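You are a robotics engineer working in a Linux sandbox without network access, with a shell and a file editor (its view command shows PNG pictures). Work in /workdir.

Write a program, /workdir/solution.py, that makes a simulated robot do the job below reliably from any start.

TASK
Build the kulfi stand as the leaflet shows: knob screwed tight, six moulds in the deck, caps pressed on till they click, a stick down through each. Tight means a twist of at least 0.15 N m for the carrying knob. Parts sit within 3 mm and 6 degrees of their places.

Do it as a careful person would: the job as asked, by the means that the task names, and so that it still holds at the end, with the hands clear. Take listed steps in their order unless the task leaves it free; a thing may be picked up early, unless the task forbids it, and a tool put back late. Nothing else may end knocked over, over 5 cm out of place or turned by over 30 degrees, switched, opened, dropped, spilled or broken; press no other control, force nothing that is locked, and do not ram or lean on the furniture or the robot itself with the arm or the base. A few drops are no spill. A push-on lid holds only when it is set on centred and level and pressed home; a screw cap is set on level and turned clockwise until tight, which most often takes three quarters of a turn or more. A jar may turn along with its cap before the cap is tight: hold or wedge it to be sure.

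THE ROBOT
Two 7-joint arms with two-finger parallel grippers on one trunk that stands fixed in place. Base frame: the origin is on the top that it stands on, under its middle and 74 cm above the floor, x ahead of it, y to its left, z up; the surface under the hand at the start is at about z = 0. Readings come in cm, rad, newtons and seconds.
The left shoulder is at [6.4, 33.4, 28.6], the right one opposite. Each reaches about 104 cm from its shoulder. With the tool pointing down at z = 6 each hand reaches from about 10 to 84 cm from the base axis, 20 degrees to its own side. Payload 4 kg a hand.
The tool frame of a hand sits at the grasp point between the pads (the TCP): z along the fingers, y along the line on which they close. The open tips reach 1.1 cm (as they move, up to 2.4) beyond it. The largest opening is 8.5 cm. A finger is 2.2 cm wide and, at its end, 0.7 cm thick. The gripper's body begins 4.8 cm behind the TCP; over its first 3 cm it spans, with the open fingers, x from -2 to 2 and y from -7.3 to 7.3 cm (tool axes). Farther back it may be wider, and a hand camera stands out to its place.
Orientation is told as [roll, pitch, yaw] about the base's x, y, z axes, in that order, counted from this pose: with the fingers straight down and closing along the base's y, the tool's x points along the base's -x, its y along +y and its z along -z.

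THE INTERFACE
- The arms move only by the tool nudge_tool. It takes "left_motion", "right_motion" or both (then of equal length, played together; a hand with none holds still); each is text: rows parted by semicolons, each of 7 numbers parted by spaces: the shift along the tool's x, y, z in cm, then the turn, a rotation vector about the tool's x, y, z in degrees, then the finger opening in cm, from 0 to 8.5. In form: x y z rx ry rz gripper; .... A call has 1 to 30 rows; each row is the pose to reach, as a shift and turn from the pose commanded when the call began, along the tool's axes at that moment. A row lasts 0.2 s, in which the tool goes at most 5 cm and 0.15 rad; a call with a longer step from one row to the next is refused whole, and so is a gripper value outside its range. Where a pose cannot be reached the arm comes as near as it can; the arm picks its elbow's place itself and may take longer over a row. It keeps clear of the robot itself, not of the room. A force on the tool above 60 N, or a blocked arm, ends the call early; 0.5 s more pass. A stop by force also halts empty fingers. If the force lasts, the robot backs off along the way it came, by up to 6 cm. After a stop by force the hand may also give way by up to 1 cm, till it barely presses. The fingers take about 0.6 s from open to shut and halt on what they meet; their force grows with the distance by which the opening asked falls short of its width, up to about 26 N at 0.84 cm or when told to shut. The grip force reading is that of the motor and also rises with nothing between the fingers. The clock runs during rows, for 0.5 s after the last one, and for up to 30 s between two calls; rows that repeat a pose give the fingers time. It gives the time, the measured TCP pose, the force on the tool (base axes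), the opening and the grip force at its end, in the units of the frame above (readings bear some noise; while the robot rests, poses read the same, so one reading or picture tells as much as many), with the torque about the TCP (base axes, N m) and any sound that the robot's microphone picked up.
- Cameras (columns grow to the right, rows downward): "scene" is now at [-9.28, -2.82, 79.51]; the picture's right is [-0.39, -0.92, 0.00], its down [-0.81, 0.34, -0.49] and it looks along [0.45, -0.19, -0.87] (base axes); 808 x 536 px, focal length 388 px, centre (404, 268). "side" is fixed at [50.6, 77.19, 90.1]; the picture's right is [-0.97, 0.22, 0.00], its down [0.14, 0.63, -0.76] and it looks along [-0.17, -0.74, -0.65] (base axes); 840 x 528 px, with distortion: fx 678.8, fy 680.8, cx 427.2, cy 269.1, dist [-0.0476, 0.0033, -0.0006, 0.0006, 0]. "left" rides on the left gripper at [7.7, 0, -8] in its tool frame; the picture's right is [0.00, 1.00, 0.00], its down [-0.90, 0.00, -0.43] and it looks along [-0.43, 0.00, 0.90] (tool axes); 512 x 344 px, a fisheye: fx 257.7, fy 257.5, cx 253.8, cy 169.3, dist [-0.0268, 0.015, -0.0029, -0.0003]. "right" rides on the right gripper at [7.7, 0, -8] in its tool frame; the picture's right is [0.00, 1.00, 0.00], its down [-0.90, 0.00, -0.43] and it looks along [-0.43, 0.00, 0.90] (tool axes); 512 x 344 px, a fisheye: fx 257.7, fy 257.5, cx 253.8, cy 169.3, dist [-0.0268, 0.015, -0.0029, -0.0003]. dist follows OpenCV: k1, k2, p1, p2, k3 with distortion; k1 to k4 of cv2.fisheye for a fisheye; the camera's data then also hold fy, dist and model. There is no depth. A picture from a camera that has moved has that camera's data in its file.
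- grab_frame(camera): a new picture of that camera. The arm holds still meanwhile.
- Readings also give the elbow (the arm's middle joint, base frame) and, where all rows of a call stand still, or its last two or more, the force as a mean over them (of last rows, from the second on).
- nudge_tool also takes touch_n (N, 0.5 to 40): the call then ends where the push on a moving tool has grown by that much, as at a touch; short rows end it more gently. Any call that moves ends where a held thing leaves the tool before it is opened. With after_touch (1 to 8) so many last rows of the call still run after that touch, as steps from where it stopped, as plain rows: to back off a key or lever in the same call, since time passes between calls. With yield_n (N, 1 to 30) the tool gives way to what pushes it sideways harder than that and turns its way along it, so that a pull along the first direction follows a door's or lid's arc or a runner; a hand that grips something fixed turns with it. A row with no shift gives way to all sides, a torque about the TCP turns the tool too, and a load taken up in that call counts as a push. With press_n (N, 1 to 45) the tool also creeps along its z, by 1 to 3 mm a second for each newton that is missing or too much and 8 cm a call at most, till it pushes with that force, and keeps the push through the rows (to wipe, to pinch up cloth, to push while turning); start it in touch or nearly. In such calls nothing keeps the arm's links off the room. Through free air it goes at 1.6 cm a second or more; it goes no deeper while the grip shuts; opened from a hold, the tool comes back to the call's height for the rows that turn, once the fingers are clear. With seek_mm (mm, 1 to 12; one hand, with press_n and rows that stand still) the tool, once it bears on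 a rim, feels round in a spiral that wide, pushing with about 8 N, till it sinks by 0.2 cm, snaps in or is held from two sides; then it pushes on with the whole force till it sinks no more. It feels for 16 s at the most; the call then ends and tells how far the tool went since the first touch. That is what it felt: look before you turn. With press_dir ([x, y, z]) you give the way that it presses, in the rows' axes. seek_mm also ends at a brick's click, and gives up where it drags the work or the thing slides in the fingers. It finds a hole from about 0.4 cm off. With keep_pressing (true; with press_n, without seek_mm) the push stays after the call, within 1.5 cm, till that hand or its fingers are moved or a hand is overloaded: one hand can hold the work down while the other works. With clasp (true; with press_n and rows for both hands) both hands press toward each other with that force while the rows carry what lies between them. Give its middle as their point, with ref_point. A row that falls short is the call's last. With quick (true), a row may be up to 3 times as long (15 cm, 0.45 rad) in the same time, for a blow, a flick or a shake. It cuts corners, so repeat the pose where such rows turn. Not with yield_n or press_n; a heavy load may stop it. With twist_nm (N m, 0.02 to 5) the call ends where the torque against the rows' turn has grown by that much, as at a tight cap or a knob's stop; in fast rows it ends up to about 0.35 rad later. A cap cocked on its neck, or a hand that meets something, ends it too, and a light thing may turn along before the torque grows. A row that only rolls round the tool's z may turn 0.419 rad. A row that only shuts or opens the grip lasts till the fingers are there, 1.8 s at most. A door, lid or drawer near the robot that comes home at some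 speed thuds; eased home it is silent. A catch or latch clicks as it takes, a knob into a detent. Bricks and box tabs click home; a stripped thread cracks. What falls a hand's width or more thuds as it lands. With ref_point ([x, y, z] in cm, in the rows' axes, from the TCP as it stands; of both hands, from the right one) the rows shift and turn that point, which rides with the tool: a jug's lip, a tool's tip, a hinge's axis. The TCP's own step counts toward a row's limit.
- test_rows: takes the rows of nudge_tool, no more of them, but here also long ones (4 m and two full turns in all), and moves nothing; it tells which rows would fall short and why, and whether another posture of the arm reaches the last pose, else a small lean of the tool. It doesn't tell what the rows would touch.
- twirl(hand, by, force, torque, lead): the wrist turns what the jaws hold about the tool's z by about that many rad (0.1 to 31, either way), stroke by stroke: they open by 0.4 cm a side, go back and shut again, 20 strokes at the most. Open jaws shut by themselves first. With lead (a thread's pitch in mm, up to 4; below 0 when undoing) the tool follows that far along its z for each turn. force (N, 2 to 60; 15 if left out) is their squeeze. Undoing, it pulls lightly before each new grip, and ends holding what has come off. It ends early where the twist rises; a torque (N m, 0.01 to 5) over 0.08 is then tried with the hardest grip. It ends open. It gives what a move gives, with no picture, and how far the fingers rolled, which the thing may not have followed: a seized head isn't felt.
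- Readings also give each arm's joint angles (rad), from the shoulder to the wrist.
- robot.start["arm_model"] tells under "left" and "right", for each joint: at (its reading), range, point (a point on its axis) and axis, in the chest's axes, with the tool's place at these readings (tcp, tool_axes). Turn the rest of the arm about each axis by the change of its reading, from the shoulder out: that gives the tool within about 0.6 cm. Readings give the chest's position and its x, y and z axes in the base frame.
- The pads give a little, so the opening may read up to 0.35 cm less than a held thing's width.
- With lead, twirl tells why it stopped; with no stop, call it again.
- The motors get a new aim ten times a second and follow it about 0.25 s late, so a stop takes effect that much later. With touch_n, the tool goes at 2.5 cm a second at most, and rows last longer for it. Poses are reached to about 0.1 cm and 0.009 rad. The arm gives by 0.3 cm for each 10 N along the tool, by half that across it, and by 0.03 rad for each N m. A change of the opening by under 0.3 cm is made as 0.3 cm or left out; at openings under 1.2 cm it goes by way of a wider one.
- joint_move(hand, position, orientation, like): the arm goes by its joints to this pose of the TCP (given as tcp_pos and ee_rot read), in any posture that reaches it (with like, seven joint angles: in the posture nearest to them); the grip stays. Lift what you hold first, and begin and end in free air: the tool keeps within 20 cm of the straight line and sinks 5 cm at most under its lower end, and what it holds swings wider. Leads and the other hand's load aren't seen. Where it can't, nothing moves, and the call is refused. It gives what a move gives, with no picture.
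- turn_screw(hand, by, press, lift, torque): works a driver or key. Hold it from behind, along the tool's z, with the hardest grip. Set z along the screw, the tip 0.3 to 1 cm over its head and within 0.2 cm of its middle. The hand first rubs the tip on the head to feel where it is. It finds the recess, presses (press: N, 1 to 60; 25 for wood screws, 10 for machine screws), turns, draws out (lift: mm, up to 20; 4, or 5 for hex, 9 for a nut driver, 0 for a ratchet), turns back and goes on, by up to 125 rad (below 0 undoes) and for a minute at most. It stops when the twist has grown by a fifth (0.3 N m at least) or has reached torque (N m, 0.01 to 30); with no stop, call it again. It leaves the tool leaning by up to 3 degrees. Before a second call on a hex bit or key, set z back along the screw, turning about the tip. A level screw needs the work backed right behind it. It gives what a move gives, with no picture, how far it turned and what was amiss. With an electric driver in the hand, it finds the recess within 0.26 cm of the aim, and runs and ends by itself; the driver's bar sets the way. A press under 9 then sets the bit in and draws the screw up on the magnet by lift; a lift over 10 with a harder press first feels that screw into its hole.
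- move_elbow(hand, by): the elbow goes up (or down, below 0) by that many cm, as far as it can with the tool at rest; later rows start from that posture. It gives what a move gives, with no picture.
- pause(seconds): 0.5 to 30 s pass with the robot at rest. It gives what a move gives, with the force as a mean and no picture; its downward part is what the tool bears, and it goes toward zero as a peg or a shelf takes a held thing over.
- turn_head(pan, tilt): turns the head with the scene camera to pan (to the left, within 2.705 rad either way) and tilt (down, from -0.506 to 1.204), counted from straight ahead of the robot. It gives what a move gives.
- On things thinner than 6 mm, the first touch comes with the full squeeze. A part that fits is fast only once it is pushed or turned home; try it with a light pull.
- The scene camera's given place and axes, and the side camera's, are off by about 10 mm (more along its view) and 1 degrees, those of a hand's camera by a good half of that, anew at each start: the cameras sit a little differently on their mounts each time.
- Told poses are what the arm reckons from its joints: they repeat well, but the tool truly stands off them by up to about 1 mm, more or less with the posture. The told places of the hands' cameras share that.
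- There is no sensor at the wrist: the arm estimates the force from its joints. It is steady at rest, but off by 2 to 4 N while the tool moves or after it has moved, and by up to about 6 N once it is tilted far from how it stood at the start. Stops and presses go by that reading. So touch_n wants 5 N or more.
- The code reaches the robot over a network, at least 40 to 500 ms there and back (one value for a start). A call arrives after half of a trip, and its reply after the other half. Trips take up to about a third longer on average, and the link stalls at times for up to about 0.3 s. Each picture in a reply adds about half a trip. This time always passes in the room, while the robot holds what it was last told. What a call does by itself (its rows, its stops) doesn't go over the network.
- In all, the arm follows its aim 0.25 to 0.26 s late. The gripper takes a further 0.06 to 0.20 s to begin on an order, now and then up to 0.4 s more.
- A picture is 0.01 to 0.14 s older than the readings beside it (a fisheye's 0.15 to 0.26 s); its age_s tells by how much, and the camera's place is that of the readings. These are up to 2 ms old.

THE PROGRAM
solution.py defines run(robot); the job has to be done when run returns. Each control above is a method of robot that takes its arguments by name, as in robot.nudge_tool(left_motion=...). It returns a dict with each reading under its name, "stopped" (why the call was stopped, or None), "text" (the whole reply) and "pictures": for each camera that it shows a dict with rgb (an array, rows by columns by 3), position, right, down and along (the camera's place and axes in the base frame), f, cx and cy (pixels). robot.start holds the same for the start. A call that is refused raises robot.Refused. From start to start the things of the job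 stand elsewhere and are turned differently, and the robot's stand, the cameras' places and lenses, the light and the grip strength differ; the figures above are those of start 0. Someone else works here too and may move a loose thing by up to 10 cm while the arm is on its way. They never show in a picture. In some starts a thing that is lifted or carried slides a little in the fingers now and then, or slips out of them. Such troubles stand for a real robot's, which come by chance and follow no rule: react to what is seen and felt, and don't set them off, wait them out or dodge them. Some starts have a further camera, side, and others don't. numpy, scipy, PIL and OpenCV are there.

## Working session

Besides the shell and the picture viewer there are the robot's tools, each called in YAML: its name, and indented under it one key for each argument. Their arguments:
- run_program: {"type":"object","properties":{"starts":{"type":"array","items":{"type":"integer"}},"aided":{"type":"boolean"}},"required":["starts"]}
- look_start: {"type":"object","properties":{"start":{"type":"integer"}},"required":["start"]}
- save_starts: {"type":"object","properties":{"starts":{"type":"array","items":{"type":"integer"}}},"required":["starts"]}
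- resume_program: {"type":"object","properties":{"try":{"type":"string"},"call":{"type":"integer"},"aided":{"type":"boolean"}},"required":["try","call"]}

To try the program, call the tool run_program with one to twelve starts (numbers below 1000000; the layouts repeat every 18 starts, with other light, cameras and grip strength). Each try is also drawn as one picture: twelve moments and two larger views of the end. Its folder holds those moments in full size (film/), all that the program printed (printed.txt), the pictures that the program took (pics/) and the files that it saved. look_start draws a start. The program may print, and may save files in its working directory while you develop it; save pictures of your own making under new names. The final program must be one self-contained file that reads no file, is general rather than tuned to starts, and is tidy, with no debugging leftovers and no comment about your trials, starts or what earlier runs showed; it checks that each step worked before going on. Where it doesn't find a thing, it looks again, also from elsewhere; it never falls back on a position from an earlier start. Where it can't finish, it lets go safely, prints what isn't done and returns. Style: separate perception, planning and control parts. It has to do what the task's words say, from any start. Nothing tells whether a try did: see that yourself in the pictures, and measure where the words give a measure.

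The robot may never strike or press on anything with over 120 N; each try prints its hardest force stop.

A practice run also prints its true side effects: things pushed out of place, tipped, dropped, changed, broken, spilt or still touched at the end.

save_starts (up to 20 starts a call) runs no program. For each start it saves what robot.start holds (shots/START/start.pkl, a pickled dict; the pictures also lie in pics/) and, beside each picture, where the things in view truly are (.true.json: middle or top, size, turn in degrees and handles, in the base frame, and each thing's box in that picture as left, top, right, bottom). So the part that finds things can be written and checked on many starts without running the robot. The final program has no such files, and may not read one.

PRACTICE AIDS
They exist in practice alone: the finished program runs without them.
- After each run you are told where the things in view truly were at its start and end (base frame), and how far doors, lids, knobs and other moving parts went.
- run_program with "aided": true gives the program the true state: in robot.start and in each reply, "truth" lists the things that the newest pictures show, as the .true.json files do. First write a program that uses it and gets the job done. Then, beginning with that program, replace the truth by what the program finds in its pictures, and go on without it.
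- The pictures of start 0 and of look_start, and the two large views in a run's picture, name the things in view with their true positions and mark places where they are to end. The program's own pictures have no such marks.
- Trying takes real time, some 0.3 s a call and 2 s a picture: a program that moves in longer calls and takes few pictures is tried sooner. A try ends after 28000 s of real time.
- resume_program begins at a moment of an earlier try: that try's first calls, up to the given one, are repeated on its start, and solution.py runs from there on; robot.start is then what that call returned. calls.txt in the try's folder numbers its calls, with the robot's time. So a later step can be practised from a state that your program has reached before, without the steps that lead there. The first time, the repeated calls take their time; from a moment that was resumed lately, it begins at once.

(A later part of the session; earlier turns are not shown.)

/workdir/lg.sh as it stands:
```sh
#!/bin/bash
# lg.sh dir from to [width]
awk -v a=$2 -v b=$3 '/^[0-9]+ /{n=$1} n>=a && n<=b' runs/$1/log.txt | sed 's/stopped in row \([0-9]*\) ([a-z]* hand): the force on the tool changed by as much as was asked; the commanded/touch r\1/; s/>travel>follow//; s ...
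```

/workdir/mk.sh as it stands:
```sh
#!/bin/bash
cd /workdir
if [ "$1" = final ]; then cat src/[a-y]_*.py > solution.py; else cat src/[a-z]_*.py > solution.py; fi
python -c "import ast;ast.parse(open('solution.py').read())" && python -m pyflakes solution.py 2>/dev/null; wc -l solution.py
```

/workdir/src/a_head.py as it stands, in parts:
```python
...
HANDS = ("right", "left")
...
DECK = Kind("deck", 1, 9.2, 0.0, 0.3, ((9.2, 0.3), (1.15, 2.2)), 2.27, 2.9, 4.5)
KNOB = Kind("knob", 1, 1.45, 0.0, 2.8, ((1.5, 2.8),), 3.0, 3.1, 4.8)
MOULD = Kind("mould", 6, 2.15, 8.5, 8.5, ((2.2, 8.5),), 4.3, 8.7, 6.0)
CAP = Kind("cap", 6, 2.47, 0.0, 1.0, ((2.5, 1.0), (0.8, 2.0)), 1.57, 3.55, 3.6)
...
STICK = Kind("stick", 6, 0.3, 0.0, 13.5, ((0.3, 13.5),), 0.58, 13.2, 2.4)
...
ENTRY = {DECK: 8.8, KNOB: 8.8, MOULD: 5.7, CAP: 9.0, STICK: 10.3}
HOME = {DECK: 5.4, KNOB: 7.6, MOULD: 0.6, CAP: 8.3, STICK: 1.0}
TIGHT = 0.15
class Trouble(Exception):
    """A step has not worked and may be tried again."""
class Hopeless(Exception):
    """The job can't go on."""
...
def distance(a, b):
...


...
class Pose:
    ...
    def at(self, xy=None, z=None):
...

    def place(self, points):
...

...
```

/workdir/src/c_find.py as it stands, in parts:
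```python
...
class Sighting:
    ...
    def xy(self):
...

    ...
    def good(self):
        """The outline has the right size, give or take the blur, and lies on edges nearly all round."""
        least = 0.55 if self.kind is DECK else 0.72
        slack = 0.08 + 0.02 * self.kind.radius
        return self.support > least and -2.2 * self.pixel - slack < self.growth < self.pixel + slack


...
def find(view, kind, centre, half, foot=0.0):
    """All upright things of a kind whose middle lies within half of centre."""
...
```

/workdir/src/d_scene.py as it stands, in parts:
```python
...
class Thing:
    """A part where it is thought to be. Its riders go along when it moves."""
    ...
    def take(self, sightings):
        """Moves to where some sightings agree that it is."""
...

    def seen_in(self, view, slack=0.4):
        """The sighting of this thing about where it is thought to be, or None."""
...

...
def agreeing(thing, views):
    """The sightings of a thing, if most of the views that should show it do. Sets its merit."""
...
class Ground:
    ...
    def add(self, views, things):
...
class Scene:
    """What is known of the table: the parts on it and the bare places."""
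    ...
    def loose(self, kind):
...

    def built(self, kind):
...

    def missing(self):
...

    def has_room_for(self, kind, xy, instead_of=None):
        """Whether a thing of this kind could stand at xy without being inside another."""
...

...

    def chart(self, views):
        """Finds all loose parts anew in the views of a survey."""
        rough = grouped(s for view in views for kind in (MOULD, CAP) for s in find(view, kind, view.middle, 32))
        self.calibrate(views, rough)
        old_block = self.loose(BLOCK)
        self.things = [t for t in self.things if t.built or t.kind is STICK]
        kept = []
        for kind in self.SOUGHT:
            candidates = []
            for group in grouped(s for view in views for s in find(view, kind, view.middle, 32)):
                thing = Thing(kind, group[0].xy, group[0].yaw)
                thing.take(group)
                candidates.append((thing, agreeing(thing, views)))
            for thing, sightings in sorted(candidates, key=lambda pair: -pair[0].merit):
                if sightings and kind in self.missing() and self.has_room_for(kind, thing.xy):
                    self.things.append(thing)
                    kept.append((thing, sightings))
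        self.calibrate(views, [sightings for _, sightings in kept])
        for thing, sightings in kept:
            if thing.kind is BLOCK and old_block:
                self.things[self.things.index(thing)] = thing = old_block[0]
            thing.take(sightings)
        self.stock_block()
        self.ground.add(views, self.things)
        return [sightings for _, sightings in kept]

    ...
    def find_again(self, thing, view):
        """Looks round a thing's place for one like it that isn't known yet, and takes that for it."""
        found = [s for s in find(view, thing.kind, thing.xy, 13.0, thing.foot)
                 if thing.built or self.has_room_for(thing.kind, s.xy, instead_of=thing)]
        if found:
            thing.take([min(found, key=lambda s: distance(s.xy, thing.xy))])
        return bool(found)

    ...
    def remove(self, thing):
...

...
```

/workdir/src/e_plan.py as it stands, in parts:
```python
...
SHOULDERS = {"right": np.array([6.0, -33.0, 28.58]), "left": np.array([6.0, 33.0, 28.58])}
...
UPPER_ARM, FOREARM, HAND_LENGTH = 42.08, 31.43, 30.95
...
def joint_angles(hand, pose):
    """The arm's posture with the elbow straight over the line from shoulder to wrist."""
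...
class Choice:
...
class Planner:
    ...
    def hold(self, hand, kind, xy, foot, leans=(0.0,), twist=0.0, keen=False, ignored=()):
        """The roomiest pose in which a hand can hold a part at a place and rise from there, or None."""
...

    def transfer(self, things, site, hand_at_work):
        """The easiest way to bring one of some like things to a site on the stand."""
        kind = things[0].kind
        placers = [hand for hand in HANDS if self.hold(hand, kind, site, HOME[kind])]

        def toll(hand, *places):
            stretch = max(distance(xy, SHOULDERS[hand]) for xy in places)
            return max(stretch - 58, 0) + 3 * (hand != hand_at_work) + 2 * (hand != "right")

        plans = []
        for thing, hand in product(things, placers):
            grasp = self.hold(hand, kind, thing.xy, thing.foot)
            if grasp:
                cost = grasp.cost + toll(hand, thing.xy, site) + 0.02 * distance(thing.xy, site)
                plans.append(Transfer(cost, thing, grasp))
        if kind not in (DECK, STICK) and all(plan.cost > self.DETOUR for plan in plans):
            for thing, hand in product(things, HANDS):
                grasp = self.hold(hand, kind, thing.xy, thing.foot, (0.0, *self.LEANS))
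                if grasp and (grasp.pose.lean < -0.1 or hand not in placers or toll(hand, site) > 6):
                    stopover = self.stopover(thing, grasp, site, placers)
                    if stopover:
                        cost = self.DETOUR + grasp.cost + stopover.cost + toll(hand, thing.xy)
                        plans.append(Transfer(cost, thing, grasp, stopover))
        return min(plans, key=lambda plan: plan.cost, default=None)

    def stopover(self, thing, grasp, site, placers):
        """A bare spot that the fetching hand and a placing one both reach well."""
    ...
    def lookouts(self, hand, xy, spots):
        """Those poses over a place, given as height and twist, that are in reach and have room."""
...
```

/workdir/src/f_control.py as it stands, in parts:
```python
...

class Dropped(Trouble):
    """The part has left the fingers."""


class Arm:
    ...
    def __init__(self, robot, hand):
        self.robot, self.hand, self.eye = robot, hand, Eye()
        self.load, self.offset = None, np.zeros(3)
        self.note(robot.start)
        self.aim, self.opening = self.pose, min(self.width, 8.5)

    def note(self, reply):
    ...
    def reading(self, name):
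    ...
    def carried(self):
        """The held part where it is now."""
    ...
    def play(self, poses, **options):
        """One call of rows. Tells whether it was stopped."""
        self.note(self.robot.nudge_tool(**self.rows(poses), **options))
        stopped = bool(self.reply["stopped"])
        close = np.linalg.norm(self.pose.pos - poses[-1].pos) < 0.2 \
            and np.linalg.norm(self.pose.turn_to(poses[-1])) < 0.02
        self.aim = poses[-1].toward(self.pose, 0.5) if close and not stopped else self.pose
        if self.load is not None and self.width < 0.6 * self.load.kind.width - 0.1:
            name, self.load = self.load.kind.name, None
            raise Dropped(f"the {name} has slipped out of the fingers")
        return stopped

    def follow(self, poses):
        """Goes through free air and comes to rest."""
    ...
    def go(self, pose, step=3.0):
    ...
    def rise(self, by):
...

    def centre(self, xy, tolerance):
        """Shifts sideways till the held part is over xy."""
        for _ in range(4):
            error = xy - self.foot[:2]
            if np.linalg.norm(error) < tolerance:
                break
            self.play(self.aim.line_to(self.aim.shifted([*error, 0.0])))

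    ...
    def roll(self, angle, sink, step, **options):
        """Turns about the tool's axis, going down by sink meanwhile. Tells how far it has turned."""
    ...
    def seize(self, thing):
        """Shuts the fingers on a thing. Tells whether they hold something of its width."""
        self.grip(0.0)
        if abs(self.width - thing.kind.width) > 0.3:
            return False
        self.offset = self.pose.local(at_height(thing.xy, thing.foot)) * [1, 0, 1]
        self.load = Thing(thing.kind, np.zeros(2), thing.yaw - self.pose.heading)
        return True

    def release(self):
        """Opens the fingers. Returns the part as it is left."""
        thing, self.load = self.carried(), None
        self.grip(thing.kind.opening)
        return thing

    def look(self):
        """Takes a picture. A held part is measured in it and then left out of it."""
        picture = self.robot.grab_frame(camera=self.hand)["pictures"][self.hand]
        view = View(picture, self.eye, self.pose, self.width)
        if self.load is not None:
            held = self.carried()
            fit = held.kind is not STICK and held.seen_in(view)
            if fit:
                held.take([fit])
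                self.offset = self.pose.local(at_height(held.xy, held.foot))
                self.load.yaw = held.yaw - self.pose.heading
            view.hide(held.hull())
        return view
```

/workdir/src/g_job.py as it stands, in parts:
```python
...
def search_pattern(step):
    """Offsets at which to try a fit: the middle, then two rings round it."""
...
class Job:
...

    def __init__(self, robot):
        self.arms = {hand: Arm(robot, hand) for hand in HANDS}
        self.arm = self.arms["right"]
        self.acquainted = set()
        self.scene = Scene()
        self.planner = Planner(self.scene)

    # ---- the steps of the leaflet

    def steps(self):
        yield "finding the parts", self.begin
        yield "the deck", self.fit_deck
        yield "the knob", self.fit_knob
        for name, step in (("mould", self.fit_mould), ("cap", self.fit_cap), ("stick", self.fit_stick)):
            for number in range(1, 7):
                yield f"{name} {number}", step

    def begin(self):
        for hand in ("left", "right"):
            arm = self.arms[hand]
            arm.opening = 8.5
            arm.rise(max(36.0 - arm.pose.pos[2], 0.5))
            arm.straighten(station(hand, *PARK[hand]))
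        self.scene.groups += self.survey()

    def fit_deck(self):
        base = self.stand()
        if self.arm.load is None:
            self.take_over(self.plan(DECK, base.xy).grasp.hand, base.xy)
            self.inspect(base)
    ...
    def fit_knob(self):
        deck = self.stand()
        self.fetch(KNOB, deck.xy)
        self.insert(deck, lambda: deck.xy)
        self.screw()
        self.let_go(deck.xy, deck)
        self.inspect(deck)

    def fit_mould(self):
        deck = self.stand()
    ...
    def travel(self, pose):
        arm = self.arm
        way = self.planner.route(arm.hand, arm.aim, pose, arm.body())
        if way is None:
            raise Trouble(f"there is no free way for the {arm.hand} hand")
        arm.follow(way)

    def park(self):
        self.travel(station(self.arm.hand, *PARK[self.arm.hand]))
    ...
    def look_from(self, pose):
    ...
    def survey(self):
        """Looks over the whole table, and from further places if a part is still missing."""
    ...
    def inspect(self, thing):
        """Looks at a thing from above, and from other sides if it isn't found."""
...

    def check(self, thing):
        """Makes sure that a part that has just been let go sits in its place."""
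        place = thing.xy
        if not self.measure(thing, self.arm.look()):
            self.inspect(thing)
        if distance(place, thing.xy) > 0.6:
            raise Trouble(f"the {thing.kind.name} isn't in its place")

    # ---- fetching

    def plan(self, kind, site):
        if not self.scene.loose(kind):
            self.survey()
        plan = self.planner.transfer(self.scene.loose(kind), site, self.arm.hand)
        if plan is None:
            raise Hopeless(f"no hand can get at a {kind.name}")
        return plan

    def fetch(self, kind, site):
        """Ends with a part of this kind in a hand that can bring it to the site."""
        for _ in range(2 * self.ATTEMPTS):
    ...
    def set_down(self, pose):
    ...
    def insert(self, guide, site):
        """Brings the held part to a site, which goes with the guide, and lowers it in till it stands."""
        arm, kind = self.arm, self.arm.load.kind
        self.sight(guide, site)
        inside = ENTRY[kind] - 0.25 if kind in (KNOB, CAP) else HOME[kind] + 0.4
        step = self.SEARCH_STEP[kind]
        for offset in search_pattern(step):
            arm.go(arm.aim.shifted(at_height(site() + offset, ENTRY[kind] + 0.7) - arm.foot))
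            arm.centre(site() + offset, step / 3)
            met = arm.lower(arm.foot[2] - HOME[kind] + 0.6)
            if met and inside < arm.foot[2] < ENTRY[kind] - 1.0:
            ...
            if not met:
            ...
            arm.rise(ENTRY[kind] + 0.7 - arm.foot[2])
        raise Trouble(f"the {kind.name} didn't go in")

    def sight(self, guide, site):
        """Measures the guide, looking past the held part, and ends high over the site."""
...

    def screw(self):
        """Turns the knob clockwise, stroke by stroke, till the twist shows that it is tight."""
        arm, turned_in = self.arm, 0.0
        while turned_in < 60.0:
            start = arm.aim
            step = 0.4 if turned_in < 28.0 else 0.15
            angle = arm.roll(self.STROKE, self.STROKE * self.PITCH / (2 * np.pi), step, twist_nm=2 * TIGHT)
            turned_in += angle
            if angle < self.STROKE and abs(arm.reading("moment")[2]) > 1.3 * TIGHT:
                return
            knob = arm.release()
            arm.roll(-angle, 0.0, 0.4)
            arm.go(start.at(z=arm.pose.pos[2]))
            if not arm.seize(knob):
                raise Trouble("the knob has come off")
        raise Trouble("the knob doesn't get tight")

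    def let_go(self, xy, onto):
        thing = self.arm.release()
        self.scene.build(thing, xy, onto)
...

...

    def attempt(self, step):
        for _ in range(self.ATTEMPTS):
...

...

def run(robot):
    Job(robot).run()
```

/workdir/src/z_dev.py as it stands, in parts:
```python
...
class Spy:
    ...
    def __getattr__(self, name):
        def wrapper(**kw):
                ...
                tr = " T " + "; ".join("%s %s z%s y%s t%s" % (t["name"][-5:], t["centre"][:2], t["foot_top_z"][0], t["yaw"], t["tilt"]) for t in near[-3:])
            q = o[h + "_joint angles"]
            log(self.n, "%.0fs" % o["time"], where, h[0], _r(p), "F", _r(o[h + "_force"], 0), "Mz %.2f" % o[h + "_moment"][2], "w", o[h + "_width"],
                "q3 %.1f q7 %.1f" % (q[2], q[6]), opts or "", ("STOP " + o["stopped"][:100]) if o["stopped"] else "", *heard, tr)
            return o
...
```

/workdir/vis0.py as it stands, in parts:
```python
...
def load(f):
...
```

```bash
cd /workdir && ./lg.sh 012_start8 196 217 230 | sed 's/fit_mould>//; s/mould>//'
```

```text
196 327s insert>rise r [38.97,-22.88,15.06] F [2,2,-1] Mz 0.04 w 4.37 q3 -1.7 q7 0.2    T mould [38.9,-22.9] z5.9 y-171.0 t1
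197 328s insert>go>follow r [39.22,-22.86,15.02] F [0,0,-0] Mz 0.07 w 4.37 q3 -1.7 q7 0.2    T mould [39.2,-22.8] z5.8 y-171.0 t1
198 332s insert>lower r [39.19,-22.85,9.79] F [0,1,1] Mz 0.13 w 4.37 q3 -1.6 q7 0.2 {t6.0} STOP touch r20  T mould [39.1,-22.8] z0.6 y-171.0 t1
199 334s insert>lower r [39.19,-22.86,9.79] F [0,1,1] Mz 0.08 w 4.37 q3 -1.6 q7 0.2 {t8.0} STOP touch r3   T mould [39.1,-22.9] z0.6 y-171.0 t1
200 335s insert>rise r [39.24,-22.9,15.07] F [1,0,-1] Mz 0.02 w 4.37 q3 -1.7 q7 0.2    T mould [39.2,-22.9] z5.9 y-171.0 t1
201 336s insert>go>follow r [38.53,-22.92,15.03] F [2,1,1] Mz -0.01 w 4.37 q3 -1.7 q7 0.2    T mould [38.5,-22.9] z5.8 y-171.0 t1
202 340s insert>lower r [38.76,-22.94,10.19] F [4,-0,-0] Mz 0.08 w 4.37 q3 -1.6 q7 0.1 {t6.0} STOP touch r19  T mould [38.7,-22.9] z1.0 y-171.0 t0
203 342s insert>lower r [38.79,-22.92,9.78] F [5,-0,1] Mz 0.11 w 4.37 q3 -1.6 q7 0.1 {t8.0} STOP touch r4   T mould [38.8,-22.9] z0.6 y-171.0 t0
204 343s insert>rise r [38.49,-22.87,15.05] F [1,1,-2] Mz -0.02 w 4.37 q3 -1.7 q7 0.2    T mould [38.4,-22.8] z5.8 y-171.0 t1
205 344s insert>go>follow r [39.18,-22.54,15.02] F [2,-0,-0] Mz 0.09 w 4.37 q3 -1.7 q7 0.2    T mould [39.1,-22.5] z5.8 y-171.0 t1
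206 348s insert>lower r [39.03,-22.61,9.82] F [-3,-0,2] Mz 0.12 w 4.37 q3 -1.6 q7 0.2 {t6.0} STOP touch r20  T mould [39,-22.7] z0.5 y-171.0 t2
207 350s insert>lower r [39.03,-22.59,9.82] F [-1,-1,3] Mz 0.11 w 4.37 q3 -1.6 q7 0.2 {t8.0} STOP touch r2   T mould [39,-22.7] z0.5 y-171.0 t3
208 351s insert>rise r [39.16,-22.52,15.09] F [1,1,0] Mz -0.07 w 4.37 q3 -1.7 q7 0.2    T mould [39.1,-22.6] z5.8 y-171.0 t2
209 352s insert>go>follow r [38.65,-23.14,15.06] F [2,1,-0] Mz -0.08 w 4.37 q3 -1.7 q7 0.2    T mould [38.6,-23.3] z5.8 y-171.0 t2
210 356s insert>lower r [38.8,-23.05,9.83] F [4,3,2] Mz 0.07 w 4.37 q3 -1.6 q7 0.2 {t6.0} STOP touch r20  T mould [38.7,-22.9] z0.6 y-170.0 t2
211 358s insert>lower r [38.78,-23.06,9.82] F [4,3,2] Mz 0.03 w 4.37 q3 -1.6 q7 0.2 {t8.0} STOP touch r3   T mould [38.7,-22.9] z0.6 y-170.0 t2
212 359s insert>rise r [38.63,-23.14,15.02] F [1,1,-1] Mz -0.07 w 4.37 q3 -1.7 q7 0.2    T mould [38.6,-23] z5.8 y-170.0 t2
213 360s insert>go>follow r [38.79,-22.55,15.12] F [1,2,-1] Mz 0.10 w 4.37 q3 -1.7 q7 0.2    T mould [38.7,-22.4] z5.9 y-170.0 t2
214 360s insert>centre r [38.62,-22.47,15.07] F [2,2,-0] Mz 0.13 w 4.37 q3 -1.7 q7 0.2    T mould [38.6,-22.3] z5.8 y-170.0 t2
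215 365s insert>lower r [38.67,-22.55,10.3] F [4,-0,-1] Mz 0.08 w 4.37 q3 -1.6 q7 0.2 {t6.0} STOP touch r19  T mould [38.7,-22.7] z1.0 y-170.0 t3
216 366s insert>lower r [38.72,-22.58,9.85] F [5,-2,2] Mz 0.09 w 4.37 q3 -1.6 q7 0.2 {t8.0} STOP touch r4   T mould [38.7,-22.8] z0.6 y-170.0 t3
217 367s insert>rise r [38.58,-22.46,15.12] F [0,0,-2] Mz -0.15 w 4.37 q3 -1.7 q7 0.2    T mould [38.6,-22.8] z5.8 y-170.0 t5
```

```bash
cd /workdir && for r in 012_start1 012_start2 012_start8; do grep -B1 "look offset" runs/$r/log.txt | grep seen_in | sed 's/   # seen_in //' | cut -c1-120; done; grep "NOT" runs/012_start*/log.txt | cut -c10-150 | head -30
```

```text
deck at [27.11, -2.65] z16.54: [27.12, -2.72] yaw -0.380 g -0.05 sup 0.83 seen 0.59
knob at [39.47, -22.35] z11.47: [39.46, -22.36] yaw 3.210 g -0.17 sup 0.79 seen 0.79
mould at [34.72, -22.84] z13.07: [34.73, -22.94] yaw -0.578 g -0.08 sup 1.00 seen 0.61
mould at [37.12, -20.71] z13.04: [37.17, -20.74] yaw -0.093 g -0.03 sup 0.98 seen 0.61
mould at [37.27, -17.7] z13.17: [37.2, -17.65] yaw 0.979 g -0.05 sup 1.00 seen 0.58
mould at [24.15, -14.94] z13.04: [24.04, -15.04] yaw -0.403 g -0.09 sup 1.00 seen 0.65
mould at [24.97, -26.1] z13.31: [24.96, -26.1] yaw 0.634 g -0.00 sup 0.95 seen 0.58
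mould at [30.18, -30.0] z13.16: [30.26, -29.98] yaw -0.562 g -0.00 sup 1.00 seen 0.58
cap at [36.33, -27.58] z13.14: [36.32, -27.67] yaw 1.335 g -0.03 sup 0.98 seen 0.60
cap at [37.81, -21.45] z12.93: NOT [37.77, -21.63] yaw 2.049 g -0.03 sup 0.68 seen 0.57
cap at [30.22, -12.14] z13.15: [30.16, -12.24] yaw 0.201 g -0.04 sup 0.98 seen 0.60
cap at [25.73, -19.59] z13.14: [25.68, -19.66] yaw 1.609 g -0.04 sup 0.95 seen 0.61
cap at [25.92, -26.76] z13.01: [25.9, -26.85] yaw 1.660 g -0.04 sup 1.00 seen 0.58
cap at [28.71, -26.47] z13.09: [28.7, -26.57] yaw -1.358 g -0.03 sup 0.79 seen 0.60
deck at [29.52, -13.33] z16.41: [29.49, -13.31] yaw -0.587 g -0.03 sup 0.76 seen 0.58
knob at [41.69, -4.08] z11.45: [41.73, -4.06] yaw 2.937 g -0.17 sup 0.76 seen 0.76
mould at [44.27, 1.51] z13.02: [44.3, 1.56] yaw 0.183 g -0.05 sup 1.00 seen 0.58
mould at [49.53, 9.36] z13.05: [49.57, 9.41] yaw -1.555 g -0.04 sup 1.00 seen 0.51
deck at [34.26, -10.09] z16.56: [34.21, -10.13] yaw 0.254 g -0.06 sup 0.89 seen 0.60
knob at [40.17, -32.66] z11.43: [40.14, -32.58] yaw 2.812 g -0.17 sup 0.76 seen 0.81
mould at [38.15, -28.71] z13.07: [38.1, -28.73] yaw -0.428 g -0.07 sup 0.95 seen 0.61
mould at [39.58, -27.92] z13.04: NOT [39.56, -27.48] yaw 1.019 g -0.11 sup 0.56 seen 0.60
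mould at [39.53, -27.81] z13.13: NOT [39.56, -27.8] yaw 1.023 g -0.35 sup 0.56 seen 0.75
mould at [37.53, -17.93] z13.09: [37.47, -18.03] yaw -2.360 g -0.04 sup 1.00 seen 0.62
mould at [37.32, -18.02] z13.02: NOT [37.45, -18.06] yaw -2.354 g 0.28 sup 0.69 seen 0.50
mould at [37.25, -18.03] z13.04: NOT [37.35, -18.16] yaw -2.359 g 0.23 sup 0.57 seen 0.51
mould at [37.39, -18.02] z13.07: NOT [37.46, -18.15] yaw -2.359 g 0.22 sup 0.58 seen 0.53
mould at [37.38, -17.93] z13.09: NOT [37.49, -18.12] yaw -2.352 g 0.20 sup 0.62 seen 0.51
mould at [37.33, -18.04] z13.09: NOT [37.4, -18.19] yaw -2.353 g 0.19 sup 0.63 seen 0.53
start1/log.txt:   # seen_in knob at [12.41, -42.76] z0.00: NOT [12.4, -42.74] yaw -0.000 g -0.21 sup 0.68 seen 1.00
start1/log.txt:   # seen_in deck at [34.98, -19.86] z5.40: NOT [35.06, -19.81] yaw -0.405 g -0.12 sup 0.27 seen 0.94
start1/log.txt:   # seen_in cap at [37.81, -21.45] z12.93: NOT [37.77, -21.63] yaw 2.049 g -0.03 sup 0.68 seen 0.57
start2/log.txt:   # seen_in deck at [41.64, 33.42] z0.00: NOT [41.61, 33.56] yaw 0.059 g -0.03 sup 0.15 seen 0.80
start2/log.txt:   # seen_in deck at [41.64, 33.42] z0.00: NOT [41.6, 33.73] yaw 0.037 g -0.08 sup 0.23 seen 1.00
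start2/log.txt:   # seen_in deck at [42.12, 0.92] z5.40: NOT [42.12, 0.94] yaw -0.580 g 0.01 sup 0.53 seen 0.94
start8/log.txt:   # seen_in knob at [55.74, -59.34] z0.00: NOT [55.76, -59.33] yaw 0.000 g -0.08 sup 0.69 seen 1.00
start8/log.txt:   # seen_in knob at [55.71, -59.31] z0.00: NOT [55.8, -59.35] yaw 0.000 g -0.06 sup 0.71 seen 1.00
start8/log.txt:   # seen_in knob at [55.74, -59.32] z0.00: NOT [55.73, -59.33] yaw 0.000 g -0.09 sup 0.69 seen 1.00
start8/log.txt:   # seen_in mould at [39.58, -27.92] z13.04: NOT [39.56, -27.48] yaw 1.019 g -0.11 sup 0.56 seen 0.60
start8/log.txt:   # seen_in mould at [39.53, -27.81] z13.13: NOT [39.56, -27.8] yaw 1.023 g -0.35 sup 0.56 seen 0.75
start8/log.txt:   # seen_in mould at [38.84, -22.84] z0.60: NOT [39.12, -22.87] yaw 1.016 g -0.14 sup 0.33 seen 1.00
start8/log.txt:   # seen_in mould at [38.84, -22.84] z0.60: NOT [39.17, -22.84] yaw 1.016 g -0.06 sup 0.21 seen 1.00
start8/log.txt:   # seen_in mould at [37.32, -18.02] z13.02: NOT [37.45, -18.06] yaw -2.354 g 0.28 sup 0.69 seen 0.50
start8/log.txt:   # seen_in mould at [37.25, -18.03] z13.04: NOT [37.35, -18.16] yaw -2.359 g 0.23 sup 0.57 seen 0.51
start8/log.txt:   # seen_in mould at [37.39, -18.02] z13.07: NOT [37.46, -18.15] yaw -2.359 g 0.22 sup 0.58 seen 0.53
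start8/log.txt:   # seen_in mould at [37.38, -17.93] z13.09: NOT [37.49, -18.12] yaw -2.352 g 0.20 sup 0.62 seen 0.51
start8/log.txt:   # seen_in mould at [37.33, -18.04] z13.09: NOT [37.4, -18.19] yaw -2.353 g 0.19 sup 0.63 seen 0.53
```

```bash
cd /workdir && python - <<'EOF'
import re
def sub(f, a, b, n=1):
    s=open(f).read()
    assert s.count(a)>=1, (f,a)
    open(f,'w').write(s.replace(a,b,n))

# thresholds
sub('src/c_find.py', "least = 0.55 if self.kind is DECK else 0.72", "least = {DECK: 0.5, KNOB: 0.62}.get(self.kind, 0.7)")

# control
sub('src/f_control.py', '''class Dropped(Trouble):
    """The part has left the fingers."""
''', '''class Lost(Trouble):
    """A part is no longer where it should be; thing tells where it was last."""

    def __init__(self, thing, how):
        super().__init__(f"the {thing.kind.name} {how}")
        self.thing = thing
''')
sub('src/f_control.py', '''            name, self.load = self.load.kind.name, None
            raise Dropped(f"the {name} has slipped out of the fingers")
''', '''            thing, self.load = self.carried(), None
            raise Lost(thing, "has slipped out of the fingers")
''')
sub('src/f_control.py', '''    def centre(self, xy, tolerance):
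        """Shifts sideways till the held part is over xy."""
        for _ in range(4):
''', '''    def lift_elbow(self):
        """Brings the elbow back over the line from shoulder to wrist if it has swung aside."""
        sag = SHOULDERS[self.hand][2] + UPPER_ARM * np.cos(joint_angles(self.hand, self.pose)[1]) - self.reading("elbow")[2]
        if sag > 1.5:
            self.note(self.robot.move_elbow(hand=self.hand, by=float(sag)))
            self.aim = self.pose

    def centre(self, xy, tolerance):
        """Shifts sideways till the held part is over xy."""
        for _ in range(3):
''')
sub('src/f_control.py', '''        self.load, self.offset = None, np.zeros(3)
''', '''        self.load, self.offset, self.slid = None, np.zeros(3), False
''')
sub('src/f_control.py', '''            fit = held.kind is not STICK and held.seen_in(view)
            if fit:
''', '''            fit = held.kind is not STICK and held.seen_in(view)
            self.slid = held.kind is not STICK and (not fit or distance(fit.xy, held.xy) > 0.22)
            if fit and not self.slid:
''')
sub('src/f_control.py', '''        self.load = Thing(thing.kind, np.zeros(2), thing.yaw - self.pose.heading)
''', '''        self.load, self.slid = Thing(thing.kind, np.zeros(2), thing.yaw - self.pose.heading), False
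''')

# scene
sub('src/d_scene.py', '''                 if thing.built or self.has_room_for(thing.kind, s.xy, instead_of=thing)]
''', '''                 if thing.kind is DECK or self.has_room_for(thing.kind, s.xy, instead_of=thing)]
''')
sub('src/d_scene.py', '''        kept = []
        for kind in self.SOUGHT:
            candidates = []
            for group in grouped(s for view in views for s in find(view, kind, view.middle, 32)):
                thing = Thing(kind, group[0].xy, group[0].yaw)
                thing.take(group)
                candidates.append((thing, agreeing(thing, views)))
            for thing, sightings in sorted(candidates, key=lambda pair: -pair[0].merit):
                if sightings and kind in self.missing() and self.has_room_for(kind, thing.xy):
                    self.things.append(thing)
                    kept.append((thing, sightings))
''', '''        kept = [pair for kind in self.SOUGHT for pair in self.discover(kind, views)]
''')
sub('src/d_scene.py', '''    def chart(self, views):
''', '''    def discover(self, kind, views):
        """Adds the missing things of a kind that stand on the table in some views; returns them with their sightings."""
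        candidates, kept = [], []
        for group in grouped(s for view in views for s in find(view, kind, view.middle, 32)):
            thing = Thing(kind, group[0].xy, group[0].yaw)
            thing.take(group)
            candidates.append((thing, agreeing(thing, views)))
        for thing, sightings in sorted(candidates, key=lambda pair: -pair[0].merit):
            if sightings and kind in self.missing() and self.has_room_for(kind, thing.xy):
                self.things.append(thing)
                kept.append((thing, sightings))
        return kept

    def chart(self, views):
''')
sub('src/e_plan.py', '''        placers = [hand for hand in HANDS if self.hold(hand, kind, site, HOME[kind])]
''', '''        placers = self.placers(kind, site)
''')
sub('src/e_plan.py', '''    def transfer(self, things, site, hand_at_work):
''', '''    def placers(self, kind, site):
        return [hand for hand in HANDS if self.hold(hand, kind, site, HOME[kind])]

    def transfer(self, things, site, hand_at_work):
''')

f='src/g_job.py'
s=open(f).read()
a=s.index("    # ---- the steps of the leaflet"); b=s.index("    def begin(self):")
s=s[:a]+'''    # ---- the steps of the leaflet

    def undone(self):
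        """The kinds of parts that are still to be fitted, in the leaflet's order."""
        return [kind for kind in (DECK, KNOB, MOULD, CAP, STICK) if len(self.scene.built(kind)) < kind.count]

    def next_step(self):
        if not self.scene.things:
            return self.begin
        if self.lost:
            return self.search
        steps = {DECK: self.fit_deck, KNOB: self.fit_knob, MOULD: self.fit_mould, CAP: self.fit_cap, STICK: self.fit_stick}
        return next((steps[kind] for kind in self.undone()), None)

'''+s[b:]
s=s.replace('''        self.planner = Planner(self.scene)
''','''        self.planner = Planner(self.scene)
        self.lost = None
''')
s=s.replace('''        self.let_go(deck.xy, deck)
        self.inspect(deck)
''','''        self.let_go(deck.xy, deck)
        self.arm.lift_elbow()
        self.inspect(deck)
''')
a=s.index("    def check(self, thing):"); b=s.index("    # ---- fetching")
s=s[:a]+'''    def check(self, thing):
        """Makes sure that a part that has just been let go sits in its place."""
        fit = thing.seen_in(self.arm.look())
        for pose in self.planner.lookouts(self.arm.hand, thing.xy, ((21, 0.0), (25, 1.6), (25, -1.6))):
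            fit = fit or thing.seen_in(self.look_from(pose))
        if not fit:
            self.scene.remove(thing)
            raise Lost(thing, "isn't in its place")
        thing.take([fit])

    def search(self):
        """Looks for a lost part where it was last, then on the whole table."""
        kind, self.arm.opening = self.lost.kind, 8.5
        spots = ((24, 0.0), (30, 2.0), (30, -2.0))
        views = [self.look_from(pose) for pose in self.planner.lookouts(self.arm.hand, self.lost.xy, spots)]
        self.lost = None
        if kind is STICK or not self.scene.discover(kind, views):
            self.survey()

'''+s[b:]
s=s.replace('''        self.sight(guide, site)
        inside = ENTRY[kind] - 0.25 if kind in (KNOB, CAP) else HOME[kind] + 0.4
        step = self.SEARCH_STEP[kind]
        for offset in search_pattern(step):
''','''        self.sight(guide, site)
        if arm.slid and kind is not MOULD:
            self.put_aside(site(), "has slid in the fingers")
        inside = ENTRY[kind] - 0.25 if kind in (KNOB, CAP) else HOME[kind] + 1.5
        step = self.SEARCH_STEP[kind]
        for offset in search_pattern(step)[:1 if arm.slid else None]:
''')
s=s.replace("arm.centre(site() + offset, step / 3)","arm.centre(site() + offset, step / 2)")
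s=s.replace('''        raise Trouble(f"the {kind.name} didn't go in")
''','''        self.put_aside(site(), "didn't go in")

    def put_aside(self, site, why):
        """Stands the held part on the table, so that it is gripped anew."""
        arm, thing = self.arm, self.arm.carried()
        if thing.kind is not STICK:
            arm.rise(4.0)
            spot = self.planner.stopover(arm.carried(), Choice(0.0, arm.hand, arm.aim), site, self.planner.placers(thing.kind, site))
            if spot:
                self.set_down(spot.pose)
        raise Trouble(f"the {thing.kind.name} {why}")
''')
a=s.index("    def screw(self):"); b=s.index("    def let_go(self")
s=s[:a]+'''    def screw(self):
        """Turns the knob clockwise, stroke by stroke, till the twist has stopped two strokes running."""
        arm, turned_in, stops = self.arm, 0.0, 0
        while turned_in < 60.0:
            start = arm.aim
            step = 0.2 if turned_in < 30.0 else 0.15
            angle = arm.roll(self.STROKE, self.STROKE * self.PITCH / (2 * np.pi), step, twist_nm=2 * TIGHT)
            turned_in += angle
            stops = stops + 1 if angle < (0.6 if stops else self.STROKE) else int(angle < self.STROKE)
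            if stops == 2:
                return
            knob = arm.release()
            arm.roll(-angle, 0.0, 0.2)
            arm.go(start.at(z=arm.pose.pos[2]))
            if not arm.seize(knob):
                raise Lost(knob, "has come off")
        raise Trouble("the knob doesn't get tight")

'''+s[b:]
a=s.index("    def attempt(self, step):"); b=s.index("def run(robot):")
s=s[:a]+'''    def work(self):
        setbacks = 0
        while step := self.next_step():
            fitted = sum(thing.built for thing in self.scene.things)
            try:
                step()
            except Trouble as trouble:
                print(f"Setback: {trouble}.")
                self.lost = trouble.thing if isinstance(trouble, Lost) else self.lost
                setbacks += 1
                if setbacks > self.ATTEMPTS:
                    raise Hopeless("the same step fails again and again")
                self.arm.rise(5.0)
            if sum(thing.built for thing in self.scene.things) > fitted:
                setbacks = 0

    def run(self):
        try:
            self.work()
            print("The kulfi stand is built.")
        except Hopeless as reason:
            print(f"Stopped: {reason}. Not done: {', '.join(kind.name for kind in self.undone())}.")
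        self.park()


'''+s[b:]
s=s.replace('''        arm.follow(way)
        for height in (4.0, 0.0):''','''        arm.follow(way)
        arm.lift_elbow()
        for height in (4.0, 0.0):''')
open(f,'w').write(s)

f='src/z_dev.py'
s=open(f).read()
s=s.replace('''            q = o[h + "_joint angles"]
''','''            if "search" in where or "left the tool" in str(o["stopped"]):
                tr += " ALL " + "; ".join("%s %s z%s y%s t%s" % (t["name"][-5:], t["centre"][:2], t["foot_top_z"], t["yaw"], t["tilt"]) for t in o.get("truth", []) if t["tilt"] > 4)
            q = o[h + "_joint angles"]
''')
s=s.replace('''"q3 %.1f q7 %.1f" % (q[2], q[6])''','''"q3 %.1f q7 %.1f e%.0f" % (q[2], q[6], o[h + "_elbow"][2])''')
s=s.replace('''def run(robot):
''','''_GONE = set()
_survey, _undone, _missing = Job.survey, Job.undone, Scene.missing
def _survey2(self):
    if self.scene.things and self.scene.built(KNOB):
        _GONE.update(_missing(self.scene)); _GONE.add(STICK)
        print("DEV skips", [k.name for k in _missing(self.scene)]); return []
    return _survey(self)
def _undone2(self):
    n = lambda k: len(self.scene.built(k))
    need = {CAP: n(MOULD), STICK: n(CAP)}
    return [k for k in _undone(self) if not (k in _GONE and not self.scene.loose(k) and not (self.arm.load and self.arm.load.kind is k)) and (not _GONE or n(k) < need.get(k, 6))]
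Job.survey, Job.undone = _survey2, _undone2
def run(robot):
''')
open(f,'w').write(s)
EOF
./mk.sh
```

```text
1557 solution.py
```

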